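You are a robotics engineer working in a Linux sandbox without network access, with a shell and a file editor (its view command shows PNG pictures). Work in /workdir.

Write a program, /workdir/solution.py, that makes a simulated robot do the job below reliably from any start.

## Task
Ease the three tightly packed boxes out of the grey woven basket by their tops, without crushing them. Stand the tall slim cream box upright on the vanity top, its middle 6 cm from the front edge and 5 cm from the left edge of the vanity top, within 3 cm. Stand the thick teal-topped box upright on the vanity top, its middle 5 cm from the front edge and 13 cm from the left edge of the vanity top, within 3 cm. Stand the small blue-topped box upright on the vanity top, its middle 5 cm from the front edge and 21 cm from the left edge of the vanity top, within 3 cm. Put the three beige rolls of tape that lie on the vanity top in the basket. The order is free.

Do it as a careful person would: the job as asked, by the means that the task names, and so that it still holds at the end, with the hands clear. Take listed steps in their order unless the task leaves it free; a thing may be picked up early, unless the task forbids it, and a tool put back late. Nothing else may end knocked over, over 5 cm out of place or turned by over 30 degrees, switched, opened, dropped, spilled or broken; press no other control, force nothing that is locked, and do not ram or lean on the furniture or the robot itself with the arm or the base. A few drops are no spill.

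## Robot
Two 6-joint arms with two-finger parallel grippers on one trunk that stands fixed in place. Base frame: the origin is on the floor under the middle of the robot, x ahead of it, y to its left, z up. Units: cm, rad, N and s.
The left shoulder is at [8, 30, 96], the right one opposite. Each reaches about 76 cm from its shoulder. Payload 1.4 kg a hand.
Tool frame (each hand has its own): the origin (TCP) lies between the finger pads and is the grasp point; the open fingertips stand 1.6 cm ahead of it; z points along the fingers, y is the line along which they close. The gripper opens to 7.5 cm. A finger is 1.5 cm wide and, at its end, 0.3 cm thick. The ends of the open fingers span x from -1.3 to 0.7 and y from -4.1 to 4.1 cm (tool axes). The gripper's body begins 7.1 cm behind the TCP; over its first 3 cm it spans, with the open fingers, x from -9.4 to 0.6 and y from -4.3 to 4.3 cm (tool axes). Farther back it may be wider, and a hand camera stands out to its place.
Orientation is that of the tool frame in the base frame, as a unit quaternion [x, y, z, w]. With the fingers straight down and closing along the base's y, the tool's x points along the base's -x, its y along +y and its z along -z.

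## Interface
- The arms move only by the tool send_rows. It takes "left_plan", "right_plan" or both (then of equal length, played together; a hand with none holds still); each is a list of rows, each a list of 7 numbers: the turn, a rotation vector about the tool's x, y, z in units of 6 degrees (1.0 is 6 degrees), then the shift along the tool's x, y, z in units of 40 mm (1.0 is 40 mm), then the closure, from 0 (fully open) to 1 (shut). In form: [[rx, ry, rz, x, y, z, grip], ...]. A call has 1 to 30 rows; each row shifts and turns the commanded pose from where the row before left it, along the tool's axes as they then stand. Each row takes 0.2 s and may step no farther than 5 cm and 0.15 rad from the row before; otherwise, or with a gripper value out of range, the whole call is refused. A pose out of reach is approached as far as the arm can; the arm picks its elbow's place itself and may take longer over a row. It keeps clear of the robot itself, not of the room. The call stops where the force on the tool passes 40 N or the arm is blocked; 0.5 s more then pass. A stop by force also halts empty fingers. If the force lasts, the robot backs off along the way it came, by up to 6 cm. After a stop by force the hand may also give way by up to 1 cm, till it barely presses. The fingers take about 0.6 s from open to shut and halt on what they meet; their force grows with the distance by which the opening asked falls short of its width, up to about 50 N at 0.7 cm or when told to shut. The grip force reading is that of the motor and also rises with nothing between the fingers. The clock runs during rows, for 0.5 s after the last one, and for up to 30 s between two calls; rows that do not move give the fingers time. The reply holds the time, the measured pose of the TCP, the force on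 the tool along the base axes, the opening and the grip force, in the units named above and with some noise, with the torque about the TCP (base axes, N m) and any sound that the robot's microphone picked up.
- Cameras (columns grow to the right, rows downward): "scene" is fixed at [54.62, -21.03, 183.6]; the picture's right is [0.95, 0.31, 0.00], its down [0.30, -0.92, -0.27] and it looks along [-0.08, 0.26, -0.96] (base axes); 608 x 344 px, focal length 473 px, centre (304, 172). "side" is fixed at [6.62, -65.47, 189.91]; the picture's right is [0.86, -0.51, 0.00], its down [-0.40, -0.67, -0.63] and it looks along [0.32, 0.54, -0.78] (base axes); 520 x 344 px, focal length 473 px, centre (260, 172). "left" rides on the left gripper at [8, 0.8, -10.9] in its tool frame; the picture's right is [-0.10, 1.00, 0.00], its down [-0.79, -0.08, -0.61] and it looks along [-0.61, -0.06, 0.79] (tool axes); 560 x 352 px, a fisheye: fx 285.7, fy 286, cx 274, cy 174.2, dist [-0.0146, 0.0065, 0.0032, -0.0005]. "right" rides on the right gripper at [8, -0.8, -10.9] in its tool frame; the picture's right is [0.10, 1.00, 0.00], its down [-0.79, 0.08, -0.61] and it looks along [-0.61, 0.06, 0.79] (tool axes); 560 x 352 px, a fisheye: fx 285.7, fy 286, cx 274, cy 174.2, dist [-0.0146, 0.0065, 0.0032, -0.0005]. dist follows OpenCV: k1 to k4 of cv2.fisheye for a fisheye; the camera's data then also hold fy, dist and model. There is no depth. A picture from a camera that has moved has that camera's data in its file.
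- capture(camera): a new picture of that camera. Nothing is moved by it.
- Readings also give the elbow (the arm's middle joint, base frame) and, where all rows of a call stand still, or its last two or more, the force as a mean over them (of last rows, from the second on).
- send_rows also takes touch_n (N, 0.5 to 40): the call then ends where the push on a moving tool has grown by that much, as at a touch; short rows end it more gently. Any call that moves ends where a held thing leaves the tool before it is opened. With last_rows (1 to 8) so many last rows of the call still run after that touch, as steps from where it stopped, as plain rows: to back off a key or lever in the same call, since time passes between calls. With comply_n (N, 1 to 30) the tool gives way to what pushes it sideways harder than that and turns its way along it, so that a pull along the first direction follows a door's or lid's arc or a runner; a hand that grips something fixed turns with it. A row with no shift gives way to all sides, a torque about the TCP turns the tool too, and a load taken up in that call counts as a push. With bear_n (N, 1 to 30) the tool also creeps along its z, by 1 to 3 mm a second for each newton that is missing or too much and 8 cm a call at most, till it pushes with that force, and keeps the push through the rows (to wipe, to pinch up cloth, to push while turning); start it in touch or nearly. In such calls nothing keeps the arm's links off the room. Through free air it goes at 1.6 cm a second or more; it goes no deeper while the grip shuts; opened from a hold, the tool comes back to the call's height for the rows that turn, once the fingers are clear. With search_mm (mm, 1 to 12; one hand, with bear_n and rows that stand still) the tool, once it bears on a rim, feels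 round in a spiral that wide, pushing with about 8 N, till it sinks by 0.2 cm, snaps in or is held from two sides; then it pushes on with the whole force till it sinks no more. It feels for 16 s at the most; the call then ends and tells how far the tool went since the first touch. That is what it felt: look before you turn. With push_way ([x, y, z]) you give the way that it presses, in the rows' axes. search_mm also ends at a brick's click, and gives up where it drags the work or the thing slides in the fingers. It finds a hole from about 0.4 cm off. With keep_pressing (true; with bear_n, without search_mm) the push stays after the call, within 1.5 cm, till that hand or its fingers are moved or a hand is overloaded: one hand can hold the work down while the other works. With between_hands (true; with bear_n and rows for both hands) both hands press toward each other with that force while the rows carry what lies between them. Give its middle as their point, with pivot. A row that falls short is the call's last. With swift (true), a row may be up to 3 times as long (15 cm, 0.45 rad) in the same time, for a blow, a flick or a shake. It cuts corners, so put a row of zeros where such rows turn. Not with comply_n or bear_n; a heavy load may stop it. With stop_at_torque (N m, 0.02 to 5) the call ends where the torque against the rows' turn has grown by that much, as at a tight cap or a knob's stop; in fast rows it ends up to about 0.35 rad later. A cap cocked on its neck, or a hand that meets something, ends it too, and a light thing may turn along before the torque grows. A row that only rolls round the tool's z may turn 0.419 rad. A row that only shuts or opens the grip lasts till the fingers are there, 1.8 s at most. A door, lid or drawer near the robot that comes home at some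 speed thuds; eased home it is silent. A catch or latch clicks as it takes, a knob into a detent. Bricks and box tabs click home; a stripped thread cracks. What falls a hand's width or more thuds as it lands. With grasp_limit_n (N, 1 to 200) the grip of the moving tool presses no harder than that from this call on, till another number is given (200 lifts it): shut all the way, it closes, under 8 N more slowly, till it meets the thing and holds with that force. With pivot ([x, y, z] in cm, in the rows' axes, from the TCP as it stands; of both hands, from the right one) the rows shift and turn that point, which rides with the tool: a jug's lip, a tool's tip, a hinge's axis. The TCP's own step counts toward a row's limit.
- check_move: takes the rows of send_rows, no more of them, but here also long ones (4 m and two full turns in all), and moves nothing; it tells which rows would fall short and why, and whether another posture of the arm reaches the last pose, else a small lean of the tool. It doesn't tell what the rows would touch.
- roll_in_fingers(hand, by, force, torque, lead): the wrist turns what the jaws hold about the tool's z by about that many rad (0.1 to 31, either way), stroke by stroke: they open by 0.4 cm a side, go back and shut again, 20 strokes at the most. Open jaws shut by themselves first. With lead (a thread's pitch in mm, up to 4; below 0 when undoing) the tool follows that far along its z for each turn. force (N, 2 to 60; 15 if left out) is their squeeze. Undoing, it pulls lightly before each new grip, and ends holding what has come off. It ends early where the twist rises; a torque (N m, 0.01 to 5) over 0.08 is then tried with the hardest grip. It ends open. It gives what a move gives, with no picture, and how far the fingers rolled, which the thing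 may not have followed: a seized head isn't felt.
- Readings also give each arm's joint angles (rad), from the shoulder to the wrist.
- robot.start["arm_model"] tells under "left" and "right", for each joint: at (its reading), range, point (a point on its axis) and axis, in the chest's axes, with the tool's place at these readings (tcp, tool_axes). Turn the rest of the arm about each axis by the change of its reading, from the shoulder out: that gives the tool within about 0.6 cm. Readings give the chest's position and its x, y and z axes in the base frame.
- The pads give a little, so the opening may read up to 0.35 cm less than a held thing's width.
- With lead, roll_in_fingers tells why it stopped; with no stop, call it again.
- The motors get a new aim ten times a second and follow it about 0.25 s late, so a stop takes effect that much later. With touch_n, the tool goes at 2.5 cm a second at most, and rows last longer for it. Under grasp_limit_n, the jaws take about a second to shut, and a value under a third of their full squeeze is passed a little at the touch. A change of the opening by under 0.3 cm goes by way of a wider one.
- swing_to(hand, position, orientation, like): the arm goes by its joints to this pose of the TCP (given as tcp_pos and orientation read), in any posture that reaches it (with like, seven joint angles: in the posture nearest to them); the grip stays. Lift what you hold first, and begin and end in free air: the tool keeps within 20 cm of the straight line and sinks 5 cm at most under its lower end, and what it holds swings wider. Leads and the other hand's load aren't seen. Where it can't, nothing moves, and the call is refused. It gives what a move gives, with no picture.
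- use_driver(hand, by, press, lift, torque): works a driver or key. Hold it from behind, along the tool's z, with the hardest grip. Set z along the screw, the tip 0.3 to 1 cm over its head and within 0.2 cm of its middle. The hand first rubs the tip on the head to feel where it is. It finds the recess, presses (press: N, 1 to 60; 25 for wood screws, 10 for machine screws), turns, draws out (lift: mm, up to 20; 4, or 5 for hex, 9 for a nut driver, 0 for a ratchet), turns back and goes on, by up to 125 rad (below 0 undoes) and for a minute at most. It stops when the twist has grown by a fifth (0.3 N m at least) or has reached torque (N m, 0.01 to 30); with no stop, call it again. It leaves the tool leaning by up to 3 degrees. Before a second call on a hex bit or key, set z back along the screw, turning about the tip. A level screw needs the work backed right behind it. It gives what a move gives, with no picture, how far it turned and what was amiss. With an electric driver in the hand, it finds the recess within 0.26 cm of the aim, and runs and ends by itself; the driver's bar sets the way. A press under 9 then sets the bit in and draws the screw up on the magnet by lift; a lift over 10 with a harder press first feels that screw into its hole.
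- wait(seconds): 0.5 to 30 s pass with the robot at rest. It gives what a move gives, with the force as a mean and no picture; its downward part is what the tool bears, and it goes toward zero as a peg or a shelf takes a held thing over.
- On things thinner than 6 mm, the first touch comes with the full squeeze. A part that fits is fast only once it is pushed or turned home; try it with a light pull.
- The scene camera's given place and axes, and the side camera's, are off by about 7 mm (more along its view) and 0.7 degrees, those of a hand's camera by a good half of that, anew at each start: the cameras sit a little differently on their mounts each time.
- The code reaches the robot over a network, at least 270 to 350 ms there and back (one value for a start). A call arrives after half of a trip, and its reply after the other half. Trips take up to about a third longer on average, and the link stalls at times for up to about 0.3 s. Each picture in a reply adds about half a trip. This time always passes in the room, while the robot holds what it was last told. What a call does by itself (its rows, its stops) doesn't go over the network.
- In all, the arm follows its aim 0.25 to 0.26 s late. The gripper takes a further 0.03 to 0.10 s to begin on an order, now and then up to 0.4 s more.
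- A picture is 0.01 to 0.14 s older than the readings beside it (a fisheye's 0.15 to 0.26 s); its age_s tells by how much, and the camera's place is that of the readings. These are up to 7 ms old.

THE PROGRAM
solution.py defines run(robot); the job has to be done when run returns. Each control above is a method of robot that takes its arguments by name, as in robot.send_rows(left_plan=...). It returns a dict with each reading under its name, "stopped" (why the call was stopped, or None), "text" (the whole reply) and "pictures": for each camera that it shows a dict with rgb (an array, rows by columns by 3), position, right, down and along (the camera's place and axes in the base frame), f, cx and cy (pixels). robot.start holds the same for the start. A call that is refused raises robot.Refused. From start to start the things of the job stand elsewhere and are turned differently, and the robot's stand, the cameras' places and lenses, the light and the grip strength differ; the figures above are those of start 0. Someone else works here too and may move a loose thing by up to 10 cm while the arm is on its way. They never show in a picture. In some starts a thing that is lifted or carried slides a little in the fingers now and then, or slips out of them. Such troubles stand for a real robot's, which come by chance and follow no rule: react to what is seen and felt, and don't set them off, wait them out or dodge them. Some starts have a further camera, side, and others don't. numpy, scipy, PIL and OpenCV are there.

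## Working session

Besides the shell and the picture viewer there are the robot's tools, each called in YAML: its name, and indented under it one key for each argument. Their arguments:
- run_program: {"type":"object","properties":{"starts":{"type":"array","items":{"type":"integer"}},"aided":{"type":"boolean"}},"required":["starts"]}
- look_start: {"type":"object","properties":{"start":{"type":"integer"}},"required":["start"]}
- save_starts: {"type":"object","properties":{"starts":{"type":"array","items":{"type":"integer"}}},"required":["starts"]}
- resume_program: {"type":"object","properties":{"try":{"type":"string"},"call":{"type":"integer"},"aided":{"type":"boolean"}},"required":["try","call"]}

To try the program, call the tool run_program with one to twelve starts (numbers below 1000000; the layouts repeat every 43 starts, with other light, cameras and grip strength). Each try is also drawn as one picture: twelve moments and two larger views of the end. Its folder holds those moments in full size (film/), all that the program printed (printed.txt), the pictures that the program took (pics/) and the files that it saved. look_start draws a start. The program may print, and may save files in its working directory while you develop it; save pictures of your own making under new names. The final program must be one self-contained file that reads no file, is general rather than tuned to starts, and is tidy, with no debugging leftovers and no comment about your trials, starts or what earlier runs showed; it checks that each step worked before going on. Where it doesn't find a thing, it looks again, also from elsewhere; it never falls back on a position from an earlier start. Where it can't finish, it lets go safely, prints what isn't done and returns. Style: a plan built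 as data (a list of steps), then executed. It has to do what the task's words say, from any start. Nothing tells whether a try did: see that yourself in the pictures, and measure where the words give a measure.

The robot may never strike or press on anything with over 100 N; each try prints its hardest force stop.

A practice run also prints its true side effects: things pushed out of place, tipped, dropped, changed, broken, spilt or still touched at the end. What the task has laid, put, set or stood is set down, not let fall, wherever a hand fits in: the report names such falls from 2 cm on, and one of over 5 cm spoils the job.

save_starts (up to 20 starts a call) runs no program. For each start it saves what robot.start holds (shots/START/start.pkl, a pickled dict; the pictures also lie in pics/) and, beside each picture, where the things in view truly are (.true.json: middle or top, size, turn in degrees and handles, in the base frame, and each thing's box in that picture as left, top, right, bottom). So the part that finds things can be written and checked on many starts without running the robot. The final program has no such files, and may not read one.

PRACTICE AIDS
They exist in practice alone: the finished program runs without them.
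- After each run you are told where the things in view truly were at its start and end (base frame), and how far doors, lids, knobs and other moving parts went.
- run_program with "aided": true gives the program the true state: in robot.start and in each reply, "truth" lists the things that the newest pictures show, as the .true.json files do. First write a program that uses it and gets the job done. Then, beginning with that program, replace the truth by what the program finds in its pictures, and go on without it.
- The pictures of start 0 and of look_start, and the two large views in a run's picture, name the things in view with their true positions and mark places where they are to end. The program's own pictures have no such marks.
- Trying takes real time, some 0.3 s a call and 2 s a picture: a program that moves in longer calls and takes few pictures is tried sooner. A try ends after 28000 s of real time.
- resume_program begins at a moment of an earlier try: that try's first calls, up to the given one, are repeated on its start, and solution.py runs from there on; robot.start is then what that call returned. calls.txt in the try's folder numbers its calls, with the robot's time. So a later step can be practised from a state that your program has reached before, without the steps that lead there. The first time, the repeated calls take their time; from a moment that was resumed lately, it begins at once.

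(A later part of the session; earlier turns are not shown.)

```bash
cd /workdir && cat src/a_base.py src/b_hand.py
```

```text
"""Unpack three boxes from a basket on a vanity top and put three rolls of tape in it.

The fixed cameras give a model of the scene. Before each close move the working hand's own
camera is matched to that model, which tells where the fingers truly are. The left hand stands
the boxes; the rolls are put in by whichever hand gets lower into the basket.
Lengths are in cm and angles in rad, but for the hand's heading and tilt (degrees).
"""
import copy
import itertools
from typing import NamedTuple

import cv2
import numpy as np
from scipy.spatial.transform import Rotation

TOP = 85.0                    # height of the vanity top
SLAB, NOSE = 3.4, 1.5         # its thickness, and the radius of its rounded front edge
WALL_JOINT = 1.1              # how far the wall's tiles and sealant stand over its left edge
BASIN_MIDDLE = (26.5, -49.7)  # from its front left corner
BASIN_RADII = (23.5, 26.7)
BASKET = (10.8, 12.8, 8.8)    # outer size
BASKET_WALL = 0.4
ROLL = (5.16, 5.16, 1.6)
ROLL_HOLE = 1.21              # radius
BOXES = {"cream": (8.8, 3.0, 18.2), "teal": (9.0, 5.3, 14.8), "blue": (6.2, 2.4, 9.8)}
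ROLLS = ("roll 1", "roll 2", "roll 3")
UP = np.array([0.0, 0.0, 1.0])


class Trouble(Exception):
    """A step did not work out."""


# ---------------------------------------------------------------- geometry

def turn(vector):
    return Rotation.from_rotvec(vector).as_matrix()


def turn_vector(matrix):
    return Rotation.from_matrix(matrix).as_rotvec()


def about(axis, angle):
    """Rotation about a base axis, for one angle or many."""
    return turn(np.multiply.outer(angle, np.eye(3)[axis]))


def nearest_rotation(columns):
    u, _, vt = np.linalg.svd(np.array(columns, float).T)
    return u @ vt


def aim(heading, tilt):
    """Tool orientation with level jaws, the fingers tilted from straight down toward the heading."""
    return about(2, np.radians(heading)) @ about(1, -np.radians(tilt)) @ np.diag([-1.0, 1.0, -1.0])


def patch(a, b, c, d, step):
    """Points on the four-sided face that spans from edge a-b to edge c-d."""
    a, b, c, d = np.array([a, b, c, d], float)
    m = int(max(np.linalg.norm(b - a), np.linalg.norm(d - c)) / step) + 2
    n = int(max(np.linalg.norm(c - a), np.linalg.norm(d - b)) / step) + 2
    return np.linspace(np.linspace(a, b, m), np.linspace(c, d, m), n).reshape(-1, 3)


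def segment(a, b, step):
    """Points on a straight edge, and its direction at each."""
    a, b = np.array([a, b], float)
    length = np.linalg.norm(b - a)
    n = max(2, int(length / step))
    return a + ((np.arange(n) + 0.5) / n)[:, None] * (b - a), np.tile((b - a) / length, (n, 1))


def join(parts):
    return tuple(np.concatenate(column) for column in zip(*parts))


def stack(poses):
    return tuple(np.array(part) for part in zip(*poses))


def box_distance(points, half):
    d = np.abs(points) - half
    return np.sqrt((np.maximum(d, 0) ** 2).sum(-1)) + np.minimum(d.max(-1), 0)


def between(a, b, step=1.0, angle=0.08):
    """Poses on the straight way from pose a to pose b, without a."""
    spin = turn_vector(b[1] @ a[1].T)
    n = int(max(np.linalg.norm(b[0] - a[0]) / step, np.linalg.norm(spin) / angle)) + 1
    s = np.arange(1, n + 1)[:, None] / n
    return a[0] + s * (b[0] - a[0]), turn(s * spin) @ a[1]


def through(poses, step=1.0, angle=0.08):
    return join([between(a, b, step, angle) for a, b in zip(poses, poses[1:])])


def apart(a, b):
    """How unlike two poses are, a turn counting as the way that it takes the wrist."""
    return np.hypot(np.linalg.norm(a[0] - b[0]), 12 * np.linalg.norm(a[1] - b[1]))


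def shifted(pose, by):
    return pose[0] + by, pose[1]


class Thing:
    """A box, a roll or the basket: its size, its pose and how well that is known."""

    def __init__(self, name, kind, size, pos, yaw=0.0):
        self.name, self.kind = name, kind
        self.half = np.array(size, float) / 2
        self.pos, self.R = np.array(pos, float), about(2, yaw)
        self.doubt = 0.4

    @property
    def yaw(self):
        return np.arctan2(self.R[1, 0], self.R[0, 0])

    @property
    def top(self):
        return self.pos[2] + np.abs(self.R[2]) @ self.half

    @property
    def foot(self):
        return 2 * self.pos[2] - self.top

    @property
    def on_edge(self):
        return self.kind == "roll" and abs(self.R[2, 2]) < 0.7

    @property
    def is_round(self):
        """Whether it is the same however it is turned on the spot."""
        return self.kind == "roll" and not self.on_edge

    def width(self):
        """Its size between jaws that close along y."""
        return 2 * self.half[np.abs(self.R[1]).argmax()]

    def standing(self, floor):
        """The thing set level at that height."""
        R = about(2, self.yaw) @ about(0, np.pi / 2 * self.on_edge)
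        return self.at([*self.pos[:2], floor + np.abs(R[2]) @ self.half], R)

    def at(self, pos, R=None):
        other = Thing(self.name, self.kind, 2 * self.half, pos)
        other.R = self.R if R is None else R
        return other

    def place(self, points):
        return points @ self.R.T + self.pos

    def local(self, points):
        return (points - self.pos) @ self.R

    def distance(self, points):
        q = self.local(points)
        if self.kind == "roll":
            return box_distance(np.stack([np.hypot(q[..., 0], q[..., 1]), q[..., 2]], -1), self.half[1:])
        outside = box_distance(q, self.half)
        if self.kind == "box":
            return outside
        hollow = self.half + [-BASKET_WALL, -BASKET_WALL, 20]
        return np.maximum(outside, -box_distance(q - (20 + BASKET_WALL) * UP, hollow))

    def skin(self):
        """Points on its sides, in its own frame."""
        n = 20 if self.kind == "roll" else 4
        a = (np.arange(n + 1) + 0.5) * 2 * np.pi / n
        ring = np.c_[np.cos(a), np.sin(a), np.ones(n + 1)] * self.half
        if self.kind != "roll":
            ring[:, :2] *= np.sqrt(2)
        flip = np.array([1, 1, -1])
        return np.concatenate([patch(p, q, p * flip, q * flip, 1.5) for p, q in zip(ring, ring[1:])])


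def vanity_at(front, left):
    return Thing("vanity", "vanity", (50, 100, SLAB), (front + 25, left - 50, TOP - SLAB / 2))


class World:
    """The vanity top, and the things on it by name. What is lost from sight still counts as being in the way."""

    def __init__(self, vanity, things, lost=()):
        self.vanity = vanity
        self.things = {thing.name: thing for thing in things}
        self.lost = {thing.name: thing for thing in lost if thing.name not in self.things}
        self.known = {**self.things, **self.lost}

    @property
    def front(self):
        return self.vanity.pos[0] - self.vanity.half[0]

    @property
    def left(self):
        return self.vanity.pos[1] + self.vanity.half[1]

    def __getitem__(self, name):
        if name not in self.things:
            raise Trouble(f"the {name} is not to be seen")
        return self.things[name]

    def __iter__(self):
        return iter(self.things.values())

    def without(self, *names):
        return World(self.vanity, [thing for thing in self if thing.name not in names], self.lost.values())

    def including(self, *things):
        return World(self.vanity, [*self, *things], self.lost.values())

    def losing(self, *things):
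        return World(self.vanity, self.without(*(thing.name for thing in things)), [*self.lost.values(), *things])

    def in_basket(self, thing):
        basket = self.known["basket"]
        return bool((np.abs(basket.local(thing.pos)[:2]) < basket.half[:2] - 0.5).all())

    def landed(self, thing):
        """The thing standing on what is below it."""
        return thing.standing(TOP + BASKET_WALL * self.in_basket(thing))

    def from_basin(self, points):
        """How far points are beyond the basin's rim, seen from above."""
        middle = np.array([self.front, self.left]) + BASIN_MIDDLE
        return (np.linalg.norm((points[..., :2] - middle) / BASIN_RADII, axis=-1) - 1) * np.mean(BASIN_RADII)

    def on_top(self, points):
        """Those of the points that are over the flat of the vanity top."""
        flat = (points[:, 0] > self.front + NOSE) & (points[:, 1] < self.left - WALL_JOINT - 1.5)
        return points[flat & (self.from_basin(points) > 0)]

    def distances(self, points):
        """For the fixed parts and each thing: its kind and its distance from the points."""
        q = points - [self.front, self.left, TOP]
        yield "top", box_distance(q - [50, 0, -50], np.array([50, 200, 50]))
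        yield "wall", np.minimum(box_distance(q - [48, 49.2, -27.2], np.full(3, 50)),
                                 box_distance(q - [53, 50.3, 0], np.array([50, 50, 45])))
        yield "basin", np.hypot(np.maximum(self.from_basin(points) + 1.8, 0), np.maximum(q[..., 2], 0)) - 1.9
        for thing in self.known.values():
            packed = thing.kind == "box" and self.in_basket(thing)
            yield "packed" if packed else thing.kind, thing.distance(points)


# ---------------------------------------------------------------- the arm's build

SIGN = {"left": 1, "right": -1}
UPPER_ARM, FOREARM, FOREARM_BEND = 26.4, np.hypot(24.5, 6.0), np.arctan2(6.0, 24.5)
WRIST_LINK, WRIST_TO_TCP = 7.4, np.array([4.4, 0.0, 16.63])
WRIST_AXES = np.array([[0, 0, 1.0], [0, 1, 0], [-1, 0, 0]])
LIMITS = np.array([[-2.58, 3.01], [-1.53, 2.05], [0.04, 3.05], [-1.53, 1.53], [0.04, 3.10], [-2.05, 2.05]])
STRETCH = 51.2                # from shoulder to wrist, with the elbow still a little bent
STEADY = 48.5                 # up to this stretch the arm makes small moves well
TIP = np.array([0.72, 0.0, 1.6])   # the fingertips' lower corner in the tool frame
OPEN = 7.5


def shoulder(side):
    return np.array([6.0, 30.0 * SIGN[side], 96.0])


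def inverse(side, p, R):
    """Joint angles for many tool poses, and how far each stretches the arm."""
    sign = SIGN[side]
    wrist = p - R @ WRIST_TO_TCP - shoulder(side)
    swing = np.arctan2(wrist[:, 1], wrist[:, 0])
    local = about(2, -swing) @ R
    yaw = np.arcsin(np.clip(local[:, 1, 2], -1, 1))
    pitch = np.arctan2(-local[:, 2, 2], local[:, 0, 2])
    r = np.hypot(wrist[:, 0], wrist[:, 1]) - 2 - WRIST_LINK * np.cos(pitch)
    h = wrist[:, 2] + WRIST_LINK * np.sin(pitch)
    stretch = np.hypot(r, h)
    bend = np.arccos(np.clip((stretch ** 2 - UPPER_ARM ** 2 - FOREARM ** 2) / (2 * UPPER_ARM * FOREARM), -1, 0.993))
    lean = np.arctan2(r, h) - np.arctan2(FOREARM * np.sin(bend), UPPER_ARM + FOREARM * np.cos(bend))
    elbow = bend + FOREARM_BEND
    rest = (about(1, pitch) @ about(2, yaw) @ WRIST_AXES).transpose(0, 2, 1) @ local
    roll = np.arctan2(rest[:, 1, 0], rest[:, 0, 0])
    q = [-sign * swing, lean, elbow, pitch - lean - elbow + np.pi / 2, np.pi / 2 + sign * yaw, -sign * roll]
    return np.stack(q, 1), stretch


def forward(side, q):
    """Tool poses for many sets of joint angles."""
    sign = SIGN[side]
    fore = q[:, 1] + q[:, 2] - FOREARM_BEND
    pitch = q[:, 1] + q[:, 2] + q[:, 3] - np.pi / 2
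    r = 2 + UPPER_ARM * np.sin(q[:, 1]) + FOREARM * np.sin(fore) + WRIST_LINK * np.cos(pitch)
    h = UPPER_ARM * np.cos(q[:, 1]) + FOREARM * np.cos(fore) - WRIST_LINK * np.sin(pitch)
    swing = -sign * q[:, 0]
    R = (about(2, swing) @ about(1, pitch) @ about(2, sign * (q[:, 4] - np.pi / 2))
         @ WRIST_AXES @ about(2, -sign * q[:, 5]))
    return shoulder(side) + np.c_[r * np.cos(swing), r * np.sin(swing), h] + R @ WRIST_TO_TCP, R


def mirrored(points, side):
    """Points of the left hand, as that hand has them."""
    return points * np.array([1, SIGN[side], 1])


def finger_points():
    """One finger's surface, its pad at y = 0. Sections: z, upper x, thickness below and above."""
    sections = [(1.6, -0.75, 0.3, 0.3), (-1.45, -3.3, 0.62, 0.45), (-5.2, -8.4, 2.3, 2.0), (-6.6, -9.4, 2.3, 2.3)]
    rings = [[(0.72, 0, z), (0.72, low, z), (x, high, z), (x, 0, z)] for z, x, low, high in sections]
    faces = [patch(a[i], a[i - 1], b[i], b[i - 1], 1.3) for a, b in zip(rings, rings[1:]) for i in range(4)]
    return np.unique(np.concatenate(faces).round(2), axis=0)


def body_balls():
    """The gripper's body, motor, wrist and camera as balls: x, y, z and radius."""
    faces = [patch((0.65, -4.3, -7.1), (0.65, 4.3, -7.1), (0.65, -4.3, -10), (0.65, 4.3, -10), 1.5),
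             patch((0.65, -4.3, -7.1), (0.65, 4.3, -7.1), (-9.4, -4.3, -7.1), (-9.4, 4.3, -7.1), 2.2)]
    faces += [patch((0.65, y, -7.1), (-9.4, y, -7.1), (0.65, y, -10), (-9.4, y, -10), 1.7) for y in (-4.3, 4.3)]
    plate = np.concatenate(faces)
    return np.concatenate([np.c_[plate, np.zeros(len(plate))],
                           [[-4.4, 0, z, 3.4] for z in (-12, -14.5, -17, -20)],
                           [[x, 0.4, -12.5, 1.0] for x in np.arange(-1, 8, 1.2)],
                           [[8.7, 0.8, -11.9, 1.7]]])


FINGER, BODY = finger_points(), body_balls()


def hand_balls(side, gap):
    finger = FINGER + [0, gap / 2, 0]
    fingers = np.r_[finger, finger * [1, -1, 1]]
    return np.r_[np.c_[fingers, np.zeros(len(fingers))], BODY * [1, SIGN[side], 1, 1]]


# ---------------------------------------------------------------- moving a hand

PLAY = np.radians([0.21, 0.76, 0.47, 0.36, 0.36, 0.27])   # how far friction holds each joint back


class Hand:
    """Moves one hand along true poses, making up for friction and for the readings' error."""

    def __init__(self, robot, side):
        self.robot, self.side = robot, side
        self.error = np.zeros(6)   # true pose less read pose: shift and turn
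        self.sightings = []        # poses at which the camera has told the error, and that error
        self.mount = None          # the camera's true pose in the tool frame
        self.sag = np.zeros(6)     # what the joints trail by, whichever way they go
        self.empty_sag = self.sag  # the same before it took up its load
        self.closure = 0.0
        self.held = None           # the thing in the fingers, in the tool frame
        self.read(robot.start)
        self.command = self.reading

    def read(self, reply):
        self.reading = (np.array(reply[self.side + "_tcp_pos"], float),
                        Rotation.from_quat(reply[self.side + "_orientation"]).as_matrix())
        self.gap = reply[self.side + "_finger_gap"]
        self.elbow = np.array(reply[self.side + "_elbow"], float)

    @property
    def pose(self):
        return self.reading[0] + self.error[:3], turn(self.error[3:]) @ self.reading[1]

    def in_tool_frame(self, thing):
        p, R = self.pose
        return thing.at((thing.pos - p) @ R, R.T @ thing.R)

    @property
    def load(self):
        """The held thing, in the room."""
        p, R = self.pose
        return self.held.at(p + R @ self.held.pos, R @ self.held.R)

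    def usual_error(self, pose):
        """The error to expect at a pose, from that seen at like poses."""
        if not self.sightings:
            return self.error
        weights = [(1 + (apart(pose, seen) / 6) ** 2) ** -2 for seen, _ in self.sightings]
        return np.average([error for _, error in self.sightings], 0, weights)

    def joints(self, p, R):
        return inverse(self.side, p - self.error[:3], turn(-self.error[3:]) @ R)

    def reaches(self, p, R, spare=0.0):
        q, stretch = self.joints(p, R)
        room = 0.03 + 0.08 * spare
        return (stretch < STRETCH - spare) & (q > LIMITS[:, 0] + room).all(1) & (q < LIMITS[:, 1] - room).all(1)

    def send(self, rows, **options):
        for i in range(0, len(rows), 30):
            try:
                reply = self.robot.send_rows(**{self.side + "_plan": rows[i:i + 30]}, **options)
            except self.robot.Refused as refusal:
                raise Trouble(f"a move was refused: {refusal}")
            self.read(reply)
            if reply["stopped"]:
                self.command = self.reading
                raise Trouble(f"a move was stopped: {reply['stopped']}")

    def move(self, *poses, speed=2.0, free=True):
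        """Go through the poses at speed cm a row; with free, nothing may be in the way. Gives what is left of it."""
        start, before = self.pose, self.error
        if self.sightings and min(apart(poses[-1], start), apart(poses[-1], self.sightings[-1][0])) > 8:
            self.error = self.usual_error(poses[-1])
        p, R = join([stack([start]), through([start, *poses], speed, 0.03 * min(speed + 0.6, 3))])
        errors = np.linspace(before, self.error, len(p))
        q, stretch = inverse(self.side, p - errors[:, :3], turn(-errors[:, 3:]) @ R)
        if stretch[1:].max() > STRETCH + 1.0 or np.abs(q[1:] - q[1:].clip(*LIMITS.T)).max() > 0.02:
            self.error = before
            raise Trouble("the way leads out of reach")
        way = np.clip(np.diff(q, axis=0) / np.radians(0.06), -1, 1)
        commands = [self.command, *zip(*forward(self.side, q[1:] + PLAY * way + self.sag))]
        commands = [self.command, *zip(*through(commands, 4.5, 0.14))]
        self.command = commands[-1]
        self.send([[*map(float, turn_vector(a[1].T @ b[1]) / np.radians(6)),
                    *map(float, a[1].T @ (b[0] - a[0]) / 4), self.closure] for a, b in zip(commands, commands[1:])])
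        left = poses[-1][0] - self.pose[0]
        if free and np.linalg.norm(left / [1.3, 1.3, 3.0]) > 1:
            self.move(shifted(self.pose, -left / np.linalg.norm(left)), free=False)
            raise Trouble("the hand was held back")
        if free:
            short = q[-1] - self.joints(*stack([self.pose]))[0][0]
            self.sag = np.clip(self.sag + 0.3 * short, -0.03, 0.03)
        return left

    def settle(self, pose, within):
        """Go to the pose and correct what is left."""
        for _ in range(4):
            left = np.linalg.norm(pose[0] - self.pose[0])
            if left < within and np.linalg.norm(turn_vector(pose[1] @ self.pose[1].T)) < 0.015:
                break
            self.move(pose, speed=1.0)

    def still_picture(self):
        """A picture of the hand's camera, once the arm has come to rest."""
        for _ in range(4):
            picture, (p, R) = self.robot.capture(camera=self.side)["pictures"][self.side], self.reading
            if np.linalg.norm(p + R @ mirrored(MOUNT[0], self.side) - picture["position"]) < 0.4:
                break
            self.read(self.robot.wait(seconds=0.5))
        return picture

    def open_to(self, gap, rows=1):
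        closure = float(np.clip(1 - gap / OPEN, 0, 1))
        steps = np.linspace(1 - self.gap / OPEN, closure, rows + 1)[1:].clip(0, 1)
        self.closure = closure
        self.send([[0.0] * 6 + [float(c)] for c in (*steps, closure)])

    def let_go(self, wider, rows):
        width, self.held = self.held.width(), None
        self.open_to(width + wider, rows)

    def shut(self, force):
        self.closure = 1.0
        self.send([[0.0] * 6 + [1.0]] * 4, grasp_limit_n=force)


# ---------------------------------------------------------------- planning

MARGIN = {"box": 0.7, "packed": 0.3, "basket": 0.3, "roll": 0.3, "wall": 0.5, "basin": 0.2, "top": 0.1}
DIP = 2.0   # how far a travelling hand may sink under its way


def loaded_balls(hand, gap, held):
    skin = np.zeros((0, 3)) if held is None else held.place(held.skin())
    return np.r_[hand_balls(hand.side, gap), np.c_[skin, np.zeros(len(skin))]]


def room(hand, world, p, R, gap, held=None, low=False):
    """For each pose, the least distance of the hand and its load from anything, beyond the margin.

    With low, the fingertips are meant to come close to the vanity top.
    """
    balls = loaded_balls(hand, gap, held)
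    least = np.empty(len(p))
    for i in range(0, len(p), 64):
        points = p[i:i + 64, None] + balls[:, :3] @ R[i:i + 64].transpose(0, 2, 1)
        least[i:i + 64] = np.min([((d - balls[:, 3]).min(1) - MARGIN[kind]) * (6 if low and kind == "top" else 1)
                                  for kind, d in world.distances(points)], 0)
    return least


def headroom(hand, world, p, R, gap, held):
    """For each pose, how far below it the hand and its load can get when they come straight down."""
    balls = loaded_balls(hand, gap, held)
    balls = balls[balls[:, 0] > -4.5]
    cell, corner = 0.15, np.array([world.front - 25, world.left - 60])
    floor = np.dstack([np.moveaxis(np.indices((450, 450)), 0, -1) * cell + corner, np.zeros((450, 450))])
    sink = np.full(len(p), np.inf)
    for radius in np.unique(balls[:, 3]):
        heights = np.where(floor[..., 0] > world.front - 1 - radius, TOP + 1.0, 0.0)
        heights[floor[..., 1] > world.left - 2 - radius] = 200
        for thing in world.known.values():
            margin = MARGIN[thing.kind] + 0.25
            over = thing.distance(floor + thing.pos[2] * UP) < margin + radius
            heights[over] = np.maximum(heights[over], thing.top + margin)
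        points = p[:, None] + balls[balls[:, 3] == radius, :3] @ R.transpose(0, 2, 1)
        i, j = np.moveaxis(np.rint((points[..., :2] - corner) / cell).astype(int).clip(0, 449), -1, 0)
        sink = np.minimum(sink, (points[..., 2] - radius - heights[i, j]).min(1))
    return sink


def route(hand, world, goal):
    """The shortest of a set of ways to the goal that keeps well clear of everything, most of all of what is below."""
    start, gap, held = hand.pose, hand.gap, hand.held
    ends = room(hand, world, *stack([start, goal]), gap, held)
    slack = np.clip(STRETCH - hand.joints(*stack([start, goal]))[1].max() - 0.1, -0.6, 0.0)

    def merit(a, b):
        """Zero for a straight leg with all the room that is wanted, less for a tighter one."""
        p, R = between(a, b, 1.1, 0.1)
        if not hand.reaches(p, R, slack).all():
            return -np.inf
        far = np.linalg.norm(p[:, None] - [start[0], goal[0]], axis=2)
        wanted = (ends + 0.15 * far).min(1).clip(None, 1.5)
        free = room(hand, world, p, R, gap, held)
        if (free < np.minimum(wanted, 0) - 0.2).any():
            return -np.inf
        dipped = p - np.clip(0.7 * far.min(1, keepdims=True) - 0.5, 0, DIP) * UP
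        return min(0.0, (np.minimum(free, room(hand, world, dipped, R, gap, held)) - wanted).min())

    asides = [np.array([-back, 0.0, up]) for back in (0, 2, 4.5, 9, 15) for up in (0, 2, 4.5, 9, 15)]
    outs, ins = ([(merit(end, shifted(end, aside)), shifted(end, aside)) for aside in asides] for end in (start, goal))
    ways = [(min(first, last), [start, a, b, goal]) for (first, a), (last, b) in itertools.product(outs, ins)]
    ways.sort(key=lambda entry: sum(np.linalg.norm(b[0] - a[0]) for a, b in zip(entry[1], entry[1][1:])))
    best, way = -np.inf, None
    for bound, poses in ways:
        if bound > best + 0.15 and (found := min(bound, merit(*poses[1:3]))) > best + 0.15:
            best, way = found, poses
    if way is None:
        raise Trouble("there is no free way")
    return [b for a, b in zip(way, way[1:]) if apart(a, b) > 1e-6] or [goal]


def grasp_pose(thing, heading, tilt, ahead, height):
    """The pose whose fingertip corner lies that far ahead of the thing's middle, at that height."""
    R = aim(heading, tilt)
    tip = thing.pos + about(2, np.radians(heading)) @ [ahead, 0, 0]
    return np.array([tip[0], tip[1], height]) - R @ TIP, R


def carried(pose, thing, target):
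    """Where the hand must go from this pose to bring the thing it holds to the target's pose."""
    spin = target.R @ thing.R.T
    return target.pos + spin @ (pose[0] - thing.pos), spin @ pose[1]


def backed(pose, distance, slope):
    """The pose drawn back toward the wrist, on a line that climbs at slope degrees."""
    level = pose[1][:, 2] - pose[1][:, 0]
    level = level * [1, 1, 0] / np.hypot(level[0], level[1])
    return shifted(pose, distance * (UP * np.sin(np.radians(slope)) - level * np.cos(np.radians(slope))))
```

```bash
cd /workdir && grep -n -A4 "def from_basin" bak/src6/a_base.py; cat src/c_see.py
```

```text
224:    def from_basin(self, points):
225-        """How far points are beyond the basin's rim, seen from above."""
226-        return 25 * np.hypot((points[..., 0] - self.front - 26.5) / 23.5, (points[..., 1] - self.left + 49.7) / 26.7) - 25
227-
228-    def on_top(self, points):

# ---------------------------------------------------------------- pictures

def sample(image, uv):
    """The image's values at many pixel positions; zero outside it."""
    flat = np.nan_to_num(uv.reshape(-1, 2), nan=-99).clip(-99, 9999).astype(np.float32)
    padded = np.concatenate([flat, np.zeros((1024 - len(flat) % 1024, 2), np.float32)]).reshape(-1, 1024, 2)
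    values = cv2.remap(image, padded, None, cv2.INTER_LINEAR, borderMode=cv2.BORDER_CONSTANT)
    return values.reshape(-1, *image.shape[2:])[:len(flat)].reshape(*uv.shape[:-1], *image.shape[2:])


class View:
    """One picture with its lens, its camera's pose and its colour edges."""

    def __init__(self, picture):
        self.rgb = np.asarray(picture["rgb"])
        self.pose = (np.array(picture["position"], float),
                     nearest_rotation([picture["right"], picture["down"], picture["along"]]))
        self.focal = np.array([picture["f"], picture.get("fy", picture["f"])])
        self.centre = np.array([picture["cx"], picture["cy"]])
        self.fisheye = picture.get("dist") if picture.get("model") == "fisheye" else None
        self.free = np.ones(self.rgb.shape[:2], np.float32)   # zero where the hand is in the way
        image = cv2.GaussianBlur(np.sqrt(self.rgb.astype(np.float32) / 255 + 0.02), (0, 0), 0.9)
        image = np.dstack([image.mean(2), 1.5 * np.diff(image, axis=2)])
        self.gx = cv2.Sobel(image, cv2.CV_32F, 1, 0, scale=1 / 8)
        self.gy = cv2.Sobel(image, cv2.CV_32F, 0, 1, scale=1 / 8)
        xx, yy, xy = (self.gx ** 2).sum(2), (self.gy ** 2).sum(2), (self.gx * self.gy).sum(2)
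        self.grain = max(float(np.sqrt(np.percentile(xx + yy, 35))), 0.0012)
        lie = np.dstack([xx - yy, 2 * xy]) / (xx + yy + (4 * self.grain) ** 2)[..., None]
        self.lie = cv2.GaussianBlur(lie, (0, 0), 0.8)         # which way the edges run, and how clearly
        red, green, blue = cv2.split(np.log(cv2.GaussianBlur(self.rgb.astype(np.float32), (0, 0), 0.6) + 3))
        tint = np.dstack([green, red - green, blue - green])
        self.tint = tint - np.median(tint[::4, ::4], (0, 1))
        self.likenesses = {}

    def pixels(self, points, pose=None):
        eye, R = pose or self.pose
        v = (points - eye) @ R
        if self.fisheye is None:
            return self.centre + self.focal * v[..., :2] / v[..., 2:]
        r = np.hypot(v[..., 0], v[..., 1]) + 1e-9
        angle = np.arctan2(r, v[..., 2])
        bent = angle * np.polyval([*self.fisheye[::-1], 1], angle ** 2)
        return self.centre + self.focal * v[..., :2] * (bent / r)[..., None]

    def edges(self, points, directions, pose=None):
        """Where edge points show, and the edge's normal in the picture at each."""
        uv = self.pixels(points, pose)
        d = self.pixels(points + 0.02 * directions, pose) - uv
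        d /= np.linalg.norm(d, axis=-1, keepdims=True) + 1e-12
        return uv, np.stack([d[..., 1], -d[..., 0]], -1)

    def match(self, uv, normal):
        """From -1 to 1: how well the picture has edges with these normals at these places."""
        lie = sample(self.lie, uv)
        nx, ny = normal[..., 0], normal[..., 1]
        return (lie[..., 0] * (nx ** 2 - ny ** 2) + lie[..., 1] * 2 * nx * ny) * sample(self.free, uv)

    def nearest_edges(self, uv, normal, reach):
        """How far along its normal each point is from a fitting edge, and how clear that edge is."""
        steps = np.arange(-reach - 1, reach + 1.01, 0.5)
        along = np.c_[-normal[:, 1], normal[:, 0]]
        where = (uv[:, None, None] + steps[:, None, None] * normal[:, None, None]
                 + np.array([-1.5, 0, 1.5])[:, None] * along[:, None, None])
        gx, gy = sample(self.gx, where).mean(2), sample(self.gy, where).mean(2)
        across, lengthwise = (np.linalg.norm(gx * way[:, None, :1] + gy * way[:, None, 1:], axis=2)
                              for way in (normal, along))
        before, here, after = across[:, :-2], across[:, 1:-1], across[:, 2:]
        clear = np.maximum(here - 1.5 * lengthwise[:, 1:-1] - self.grain, 0)
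        clear = clear / (clear + 5 * self.grain) * ((here > before) & (here >= after))
        best = np.argmax(clear * np.exp(-(steps[1:-1] / reach) ** 2), 1)
        before, here, after, clear = (a[np.arange(len(uv)), best] for a in (before, here, after, clear))
        peak = np.clip(0.25 * (before - after) / np.minimum(before - 2 * here + after, -1e-9), -0.25, 0.25)
        return steps[1:-1][best] + peak, clear

    def fit(self, edges_of, x, doubt, reaches, blur=2.0):
        """Adjust the numbers x, zero but for their doubt, till edges_of(x) lie on the picture's edges."""
        doubt, unit = np.array(doubt, float), np.eye(len(x))
        for reach in reaches:
            uv, normal = edges_of(x)
            offset, clear = self.nearest_edges(uv, normal, reach)
            slope = np.stack([((edges_of(x + 0.01 * doubt * e)[0] - uv) * normal).sum(1) * 100 for e in unit], 1)
            step = np.zeros(len(x))
            for _ in range(5):
                weight = clear / (1 + ((offset - slope @ step) / (0.3 * reach)) ** 2) / blur ** 2
                firmness = slope.T @ (slope * weight[:, None]) + unit
                step = np.linalg.solve(firmness, slope.T @ (weight * offset) - x / doubt)
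            x = x + step * doubt
        return x, doubt * np.sqrt(np.diag(np.linalg.inv(firmness)))

    def visible(self, thing, others, spacing=4.0):
        """The thing's edges that this picture can show, in the thing's frame, and their share of its outline."""
        eye = self.pose[0]
        points, directions = outline(thing, eye, spacing * np.linalg.norm(thing.pos - eye) / self.focal[0])
        shown = self.shows(thing.place(points), [t for t in others if t.name != thing.name])
        points, directions = points[shown], directions[shown]
        cells = np.rint(self.pixels(thing.place(points)) / (0.6 * spacing))
        distinct = np.sort(np.unique(cells, axis=0, return_index=True)[1])
        return points[distinct], directions[distinct], shown.sum() / max(len(shown), 1)

    def shows(self, points, things):
        eye, R = self.pose
        shown = ((points - eye) @ R[:, 2] > 1) & (sample(self.free, self.pixels(points)) > 0.99)
        for thing in things:
            shown &= ~hides(thing, eye, points)
        return shown


def seen_half(thing):
    """Half the size that shows; the basket's size counts the bumps of its weave."""
    return thing.half - ([0.2, 0.07, 0.02] if thing.kind == "basket" else 0)


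def hides(thing, eye, points):
    """Which points the thing hides from the eye."""
    half = seen_half(thing) - 0.03
    if thing.kind == "vanity" and eye[2] < TOP + 0.8:
        half = half + 0.35 * UP
    slabs = [(-half, half)]
    if thing.kind == "basket":
        slabs = [(-half, np.where(e, BASKET_WALL - half, half)) for e in np.eye(3)]
        slabs += [(np.where(e, half - BASKET_WALL, -half), half) for e in np.eye(3)[:2]]
    origin, rays = thing.local(eye), (points - eye) @ thing.R + 1e-9
    end = 1 - 0.15 / np.linalg.norm(rays, axis=1)
    hidden = np.zeros(len(points), bool)
    for low, high in slabs:
        a, b = (low - origin) / rays, (high - origin) / rays
        near, far = np.minimum(a, b).max(1), np.maximum(a, b).min(1)
        if thing.kind == "roll":
            a, b = (rays[:, :2] ** 2).sum(1), rays[:, :2] @ origin[:2]
            root = np.sqrt(np.maximum(b * b - a * (origin[:2] @ origin[:2] - half[0] ** 2), 0))
            near, far = np.maximum(near, (-b - root) / a), np.minimum(far, (-b + root) / a)
        hidden |= (near < far) & (near < end) & (far > 0)
    return hidden


def outline(thing, eye, step):
    """Points and directions of the edges that the thing itself does not hide, in its own frame."""
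    half, parts = seen_half(thing), []
    if thing.kind == "roll":
        origin = thing.local(eye)
        face = half[2] if origin[2] > 0 else -half[2]
        for radius, z in ((half[0], face), (ROLL_HOLE, face), (half[0], -face)):
            a = np.linspace(0, 2 * np.pi, max(12, int(6.3 * radius / step)), endpoint=False)
            ring = np.c_[np.cos(a), np.sin(a), np.zeros(len(a))]
            parts.append((radius * ring + z * UP, np.cross(UP, ring)))
        spread = np.arccos(min(1.0, half[0] / (np.hypot(origin[0], origin[1]) + 1e-9)))
        for a in np.arctan2(origin[1], origin[0]) + np.array([-spread, spread]):
            rim = half[0] * np.array([np.cos(a), np.sin(a)])
            parts.append(segment([*rim, 0.2 - half[2]], [*rim, half[2] - 0.2], step))
    else:
        for axis, u, v in itertools.product(range(3), (-1, 1), (-1, 1)):
            middle, reach = np.roll([0, u, v], axis) * half, np.eye(3)[axis] * (half - 0.15)
            parts.append(segment(middle - reach, middle + reach, step))
    points, directions = join(parts)
    shown = ~hides(thing, eye, thing.place(points))
    return points[shown], directions[shown]


def lattice(*axes):
    """All combinations of values from -reach to reach, for pairs of reach and step."""
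    ranges = [np.arange(-round(reach / step), round(reach / step) + 1) * step for reach, step in axes]
    return np.stack(np.meshgrid(*ranges, indexing="ij"), -1).reshape(-1, len(axes))


def level_lattice(reach, step):
    """Shifts along the vanity top."""
    return lattice((reach, step), (reach, step), (0, 1))


# ---------------------------------------------------------------- the hand's camera

MOUNT = (np.array([8.0, 0.8, -10.91]),
         nearest_rotation([[-0.0982, 0.9952, 0.0], [-0.787, -0.0777, -0.6122], [-0.6092, -0.06, 0.7908]]))
# The left hand's open fingers as that camera has them, in the tool frame: inner and outer edge of each, and a slide.
FINGER_EDGES = [np.array(line) for line in (
    [[-4.07, 3.75, -3.23], [-2.8, 3.75, -1.04], [-1.73, 3.75, 0.7], [-0.74, 3.75, 1.8], [-0.18, 3.75, 1.86]],
    [[0.73, 3.91, 1.01], [0.74, 4.35, -1.41], [0.65, 5.94, -5.0], [0.53, 6.05, -6.95]],
    [[-4.65, -3.75, -4.44], [-2.93, -3.75, -1.9], [-1.58, -3.75, 0.07], [-0.41, -3.75, 1.36], [0.47, -3.75, 1.39]],
    [[0.74, -4.0, 0.97], [0.81, -4.37, -1.47], [0.89, -5.99, -5.58], [0.82, -6.05, -6.19]],
    [[0.66, 2.48, -6.4], [0.67, 0.44, -6.4]])]


def nudged(pose, change):
    return pose[0] + change[:3], turn(change[3:]) @ pose[1]


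def find_mount(view, side):
    """The camera's true pose on the hand, from how it shows the open fingers."""
    usual = mirrored(MOUNT[0], side), mirrored(MOUNT[1].T, side).T * [SIGN[side], 1, 1]
    lines = [mirrored(line, side) for line in FINGER_EDGES]
    points, directions = join([segment(a, b, 0.2) for line in lines for a, b in zip(line, line[1:])])
    shifts = lattice((1.3, 0.1), (1.0, 0.1), (1.4, 0.2))
    normal = view.edges(points[::2], directions[::2], usual)[1]
    scores = view.match(view.pixels(points[::2] - shifts[:, None], usual), normal).mean(1)
    change, _ = view.fit(lambda x: view.edges(points, directions, nudged(usual, x)),
                         np.r_[shifts[scores.argmax()], 0, 0, 0], [0.4] * 3 + [0.005] * 3, (4, 3, 2, 2), blur=1.0)
    return nudged(usual, change)


def mask_hand(view, hand):
    """Leave out of the view the hand itself and the lens's dark corners."""
    inward = np.array([0, (OPEN - hand.gap) / 2, 0])
    shapes = [np.r_[[[-5.5, 3.75, -5.6]], *FINGER_EDGES[:2], [[-4, 6.05, -7.6], [-7, 4, -9]]] - inward,
              np.r_[[[-5.5, -3.75, -5.6]], *FINGER_EDGES[2:4],
                    [[0.8, -6.05, -7], [-4, -6.05, -7.6], [-7, -4, -9]]] + inward,
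              np.array([[0.66, 6, -6.4], [0.66, 0.1, -6.4], [-5, 0.1, -7.5], [-5, 6, -7.5]]) - inward,
              np.array([[-1.4, 4.4, -9.5], [-1.4, 4.4, -7.1], [-1.4, -4.4, -7.1], [-1.4, -4.4, -9.5],
                        [-6, -4.4, -12], [-6, 4.4, -12]])]
    rows, columns = np.indices(view.free.shape)
    hidden = (np.hypot(columns - view.centre[0], rows - view.centre[1]) > 300).astype(np.uint8)
    for shape in shapes:
        rim = np.concatenate([np.linspace(a, b, 6) for a, b in zip(shape, np.roll(shape, -1, 0))])
        cv2.fillPoly(hidden, [np.round(view.pixels(mirrored(rim, hand.side), hand.mount)).astype(np.int32)], 1)
    hidden[[0, -1]] = hidden[:, [0, -1]] = 1
    view.free = 1 - cv2.dilate(hidden, np.ones((9, 9), np.uint8)).astype(np.float32)


def camera_pose(hand, change=np.zeros(6)):
    p, R = nudged(hand.pose, change)
    return p + R @ hand.mount[0], R @ hand.mount[1]


def correct(hand, change):
    hand.error = np.r_[hand.error[:3] + change[:3], turn_vector(turn(change[3:]) @ turn(hand.error[3:]))]


def in_room(parts):
    """The edges of things, each given in its own frame, together in the room's frame."""
    return join([(thing.place(points), directions @ thing.R.T) for thing, points, directions in parts])


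def room_edges(view, things):
    """All visible edges of these things, in the room's frame."""
    return in_room([(thing, *view.visible(thing, things)[:2]) for thing in things])


def first_bearing(hand, view, things):
    """Find the hand's error roughly, while nothing is known of it."""
    points, directions = (part[::2] for part in room_edges(view, things))
    eye, R = view.pose
    best = (-1.0, None)
    for depth, spin in lattice((1.5, 1.5), (0.09, 0.03)):
        spins = turn(lattice((0.15, 0.007), (0.15, 0.007)) @ R[:, :2].T) @ turn(spin * R[:, 2])
        place = eye + depth * R[:, 2]
        normal = view.edges(points, directions, (place, turn(spin * R[:, 2]) @ R))[1]
        scores = view.match(view.pixels((points - place) @ spins + eye), normal).mean(1)
        if scores.max() > best[0]:
            best = (scores.max(), place, spins[scores.argmax()])
    _, place, spin = best
    p = hand.pose[0]
    correct(hand, np.r_[place - p - spin @ (eye - p), turn_vector(spin)])
    view.pose = camera_pose(hand)


def edges_in_view(view, things, blockers=()):
    """Each thing that the view should show, with its visible edges."""
    parts = [(thing, *view.visible(thing, [*things, *blockers])[:2]) for thing in things]
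    return [part for part in parts if len(part[1]) >= 12]


def align(view, parts, pose_of, change, doubt, target=None):
    """Fit the camera's pose, pose_of(change), and the things' poses to the picture.

    Gives the change, or None if nothing fits, and for each thing how well its edges were found.
    """
    def edges_of(x):
        moved = [(thing.at(thing.pos + [dx, dy, 0], about(2, dyaw) @ thing.R), points, directions)
                 for (thing, points, directions), (dx, dy, dyaw) in zip(parts, x[6:].reshape(-1, 3))]
        return view.edges(*in_room(moved), pose_of(x[:6]))

    x, doubts = [change], [np.repeat(doubt, 3)]
    shifts = level_lattice(1.5, 0.1)
    far = np.linalg.norm(shifts, axis=1)
    for thing, points, directions in parts:
        shift, spread = np.zeros(3), thing.doubt
        if len(points) >= 30 and (thing.name == target or thing.doubt > 0.45):
            normal = view.edges(thing.place(points), directions @ thing.R.T, pose_of(change))[1]
            uv = view.pixels(thing.place(points) + shifts[:, None], pose_of(change))
            scores = view.match(uv, normal).mean(1) - 0.05 * far
            if scores.max() > max(0.3, scores[far < 0.15].max() + 0.05):
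                shift, spread = shifts[scores.argmax()], max(spread, 1.5 * far[scores.argmax()])
        x.append(shift)
        doubts.append([spread, spread, 1e-4 if thing.is_round else 0.1 * spread])
    reaches = (2.5, 2, 1.5, 1.5) if view.fisheye is None else (6, 4, 3, 2, 2)
    x, left = view.fit(edges_of, np.concatenate(x), np.concatenate(doubts), reaches)
    found = np.split(view.match(*edges_of(x)), np.cumsum([len(points) for _, points, _ in parts])[:-1])
    scores = {thing.name: part.sum() / (len(part) + 8) for (thing, _, _), part in zip(parts, found)}
    if np.concatenate(found).mean() < 0.3:
        return None, dict.fromkeys(scores, 0.0)
    for (thing, _, _), (dx, dy, dyaw), spread in zip(parts, x[6:].reshape(-1, 3), left[6:].reshape(-1, 3)):
        if scores[thing.name] > 0.3:
            thing.pos, thing.R = thing.pos + [dx, dy, 0], about(2, dyaw) @ thing.R
            thing.doubt = max(0.15, spread[:2].max())
    return x[:6], scores


def rough_change(hand, view, parts, usual, spread):
    """The shift of the hand, and its turn about the line of sight, that best lay the things' edges on the picture."""
    points, directions = (column[::2] for column in in_room(parts))
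    shifts = lattice((2.0, 0.1), (2.0, 0.1), (1.2, 0.4)) @ view.pose[1].T
    best = (-np.inf, None)
    for spin in (0.0, -0.04, 0.04) if spread > 0.5 else (0.0,):
        change = usual + np.r_[0, 0, 0, spin * view.pose[1][:, 2]]
        pose = camera_pose(hand, change)
        found = view.match(view.pixels(points - shifts[:, None], pose), view.edges(points, directions, pose)[1])
        cost = 0.02 * (((usual[:3] + shifts) / spread) ** 2).sum(1) + 0.4 * abs(spin)
        scores = found.sum(1) / (len(points) + 25) - cost
        best = max(best, (scores.max(), change + np.r_[shifts[scores.argmax()], 0, 0, 0]), key=lambda pair: pair[0])
    return best[1]


def register(hand, view, things, blockers=(), target=None):
    """Match a picture of the hand's camera to the things; correct the hand's error and their poses."""
    blockers = [*blockers, hand.load] if hand.held else blockers
    parts = edges_in_view(view, things, blockers)
    if not parts:
        return {}
    last, hand.error = hand.error, hand.usual_error(hand.pose)
    spread = 0.3 + 0.03 * min([30, *(apart(hand.pose, seen) for seen, _ in hand.sightings)])
    change = rough_change(hand, view, parts, last - hand.error, spread)
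    view.pose = camera_pose(hand, change)
    parts = edges_in_view(view, things, blockers) or parts
    change, scores = align(view, parts, lambda x: camera_pose(hand, x), change, (spread, spread / 30), target)
    if change is None:
        hand.error = last
    else:
        correct(hand, change)
        hand.sightings.append((hand.pose, hand.error))
    view.pose = camera_pose(hand)
    return scores


def slide_of(view, box, down):
    """How far a held box has slid down. Its near face is plain, so its top is at the lowest edge across that."""
    corner = box.half * [np.sign(box.local(view.pose[0])[0]), 0.55, 1]
    rim = box.place(np.linspace(corner, corner * [1, -1, 1], 7))
    slides = np.arange((TIP - rim[3]) @ down + 1.0, -1.0, -0.05)
    uv = view.pixels(rim + slides[:, None, None] * down)
    strength = np.linalg.norm((sample(view.gy, uv) * sample(view.free, uv)[..., None]).mean(1), axis=1)
    edges = np.flatnonzero((strength[:-1] > 0.025) & (strength[:-1] >= strength[1:]))
    return slides[edges[0]] if len(edges) else 0.0


def register_load(hand, view, things):
    """Find how the held thing lies now: it can slide and swivel between the pads, and lean a little."""
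    view, down = copy.copy(view), -hand.pose[1][2] * [1, 0, 1]
    view.pose, blockers = hand.mount, [hand.in_tool_frame(thing) for thing in things]
    held, axes = hand.held, np.array([down, np.cross(down, [0, 1, 0]), [0, 1, 0]])
    if held.kind == "box":
        held = held.at(held.pos + slide_of(view, held, down) * down)

    def moved(x):
        """The thing shifted down, ahead and aside, leant and swivelled."""
        spin = turn(x[3:] @ axes[1:])
        return held.at(spin @ held.pos + x[:3] @ axes, spin @ held.R)

    def search(guesses, shifts):
        best = (-np.inf, guesses[0])
        for x in guesses:
            thing, tries = moved(x), x + np.pad(shifts, ((0, 0), (0, 2)))
            points, directions, _ = view.visible(thing, blockers, 6.0)
            if len(points) >= 15:
                normal = view.edges(thing.place(points), directions @ thing.R.T)[1]
                found = view.match(view.pixels(thing.place(points) + (shifts @ axes)[:, None]), normal)
                scores = found.sum(1) / (len(points) + 15) - np.abs(tries) @ [0.1, 0.08, 0.1, 0.5, 0.8]
                best = max(best, (scores.max(), tries[scores.argmax()]), key=lambda pair: pair[0])
        return best

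    _, rough = search(lattice(*[(0, 1)] * 3, (0.05, 0.01), (0, 1)), lattice((0, 1), (0.4, 0.2), (0.25, 0.05)))
    swivels = rough * [0, 0, 1, 1, 0] + lattice(*[(0, 1)] * 4, (0.4, 0.05))
    score, rough = search(swivels, lattice((1.0, 0.08), (1.2, 0.2), (0, 1)))
    if score < 0.25:
        return
    points, directions, _ = view.visible(moved(rough), blockers)

    def edges_of(x):
        thing = moved(rough + x)
        return view.edges(thing.place(points), directions @ thing.R.T)

    x, _ = view.fit(edges_of, np.zeros(5), [0.3, 0.2, 0.1, 0.015, 0.01], (3, 2, 2))
    if view.match(*edges_of(x)).mean() > 0.28:
        hand.held = moved(rough + x)


# ---------------------------------------------------------------- the fixed cameras

def mask_arm(view, hand):
    """Leave the forearm and the hand out of a fixed camera's view."""
    p, R = hand.pose
    balls = loaded_balls(hand, hand.gap, hand.held)
    forearm = np.linspace(p - R @ WRIST_TO_TCP, hand.elbow, 12)
    points, radii = np.r_[p + balls[:, :3] @ R.T, forearm], np.r_[balls[:, 3] + 1.2, np.full(12, 6.0)]
    sizes = radii * view.focal[0] / np.linalg.norm(points - view.pose[0], axis=1)
    for (u, v), size in zip(view.pixels(points).clip(-999, 9999), sizes):
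        cv2.circle(view.free, (int(u), int(v)), int(size) + 1, 0.0, -1)


def bring_in_line(view, things):
    """Correct a fixed camera's pose so that it shows the things where they are taken to be. Gives the fit."""
    points, directions = room_edges(view, things)
    if len(points) < 40:
        return 0.0
    shifts = level_lattice(4, 0.2)
    scores = view.match(view.pixels(points - shifts[:, None]), view.edges(points, directions)[1]).mean(1)
    change, _ = view.fit(lambda x: view.edges(points, directions, nudged(view.pose, x)),
                         np.r_[shifts[scores.argmax()], 0, 0, 0], [1.5] * 3 + [0.01] * 3, (3, 2, 2, 1.5), blur=1.0)
    view.pose = nudged(view.pose, change)
    return view.match(*view.edges(points, directions)).mean()


def refine(view, things):
    """Correct the things' poses by a fixed camera's picture."""
    if parts := edges_in_view(view, things):
        align(view, parts, lambda x: nudged(view.pose, x), np.zeros(6), (0.05, 0.0005))
```

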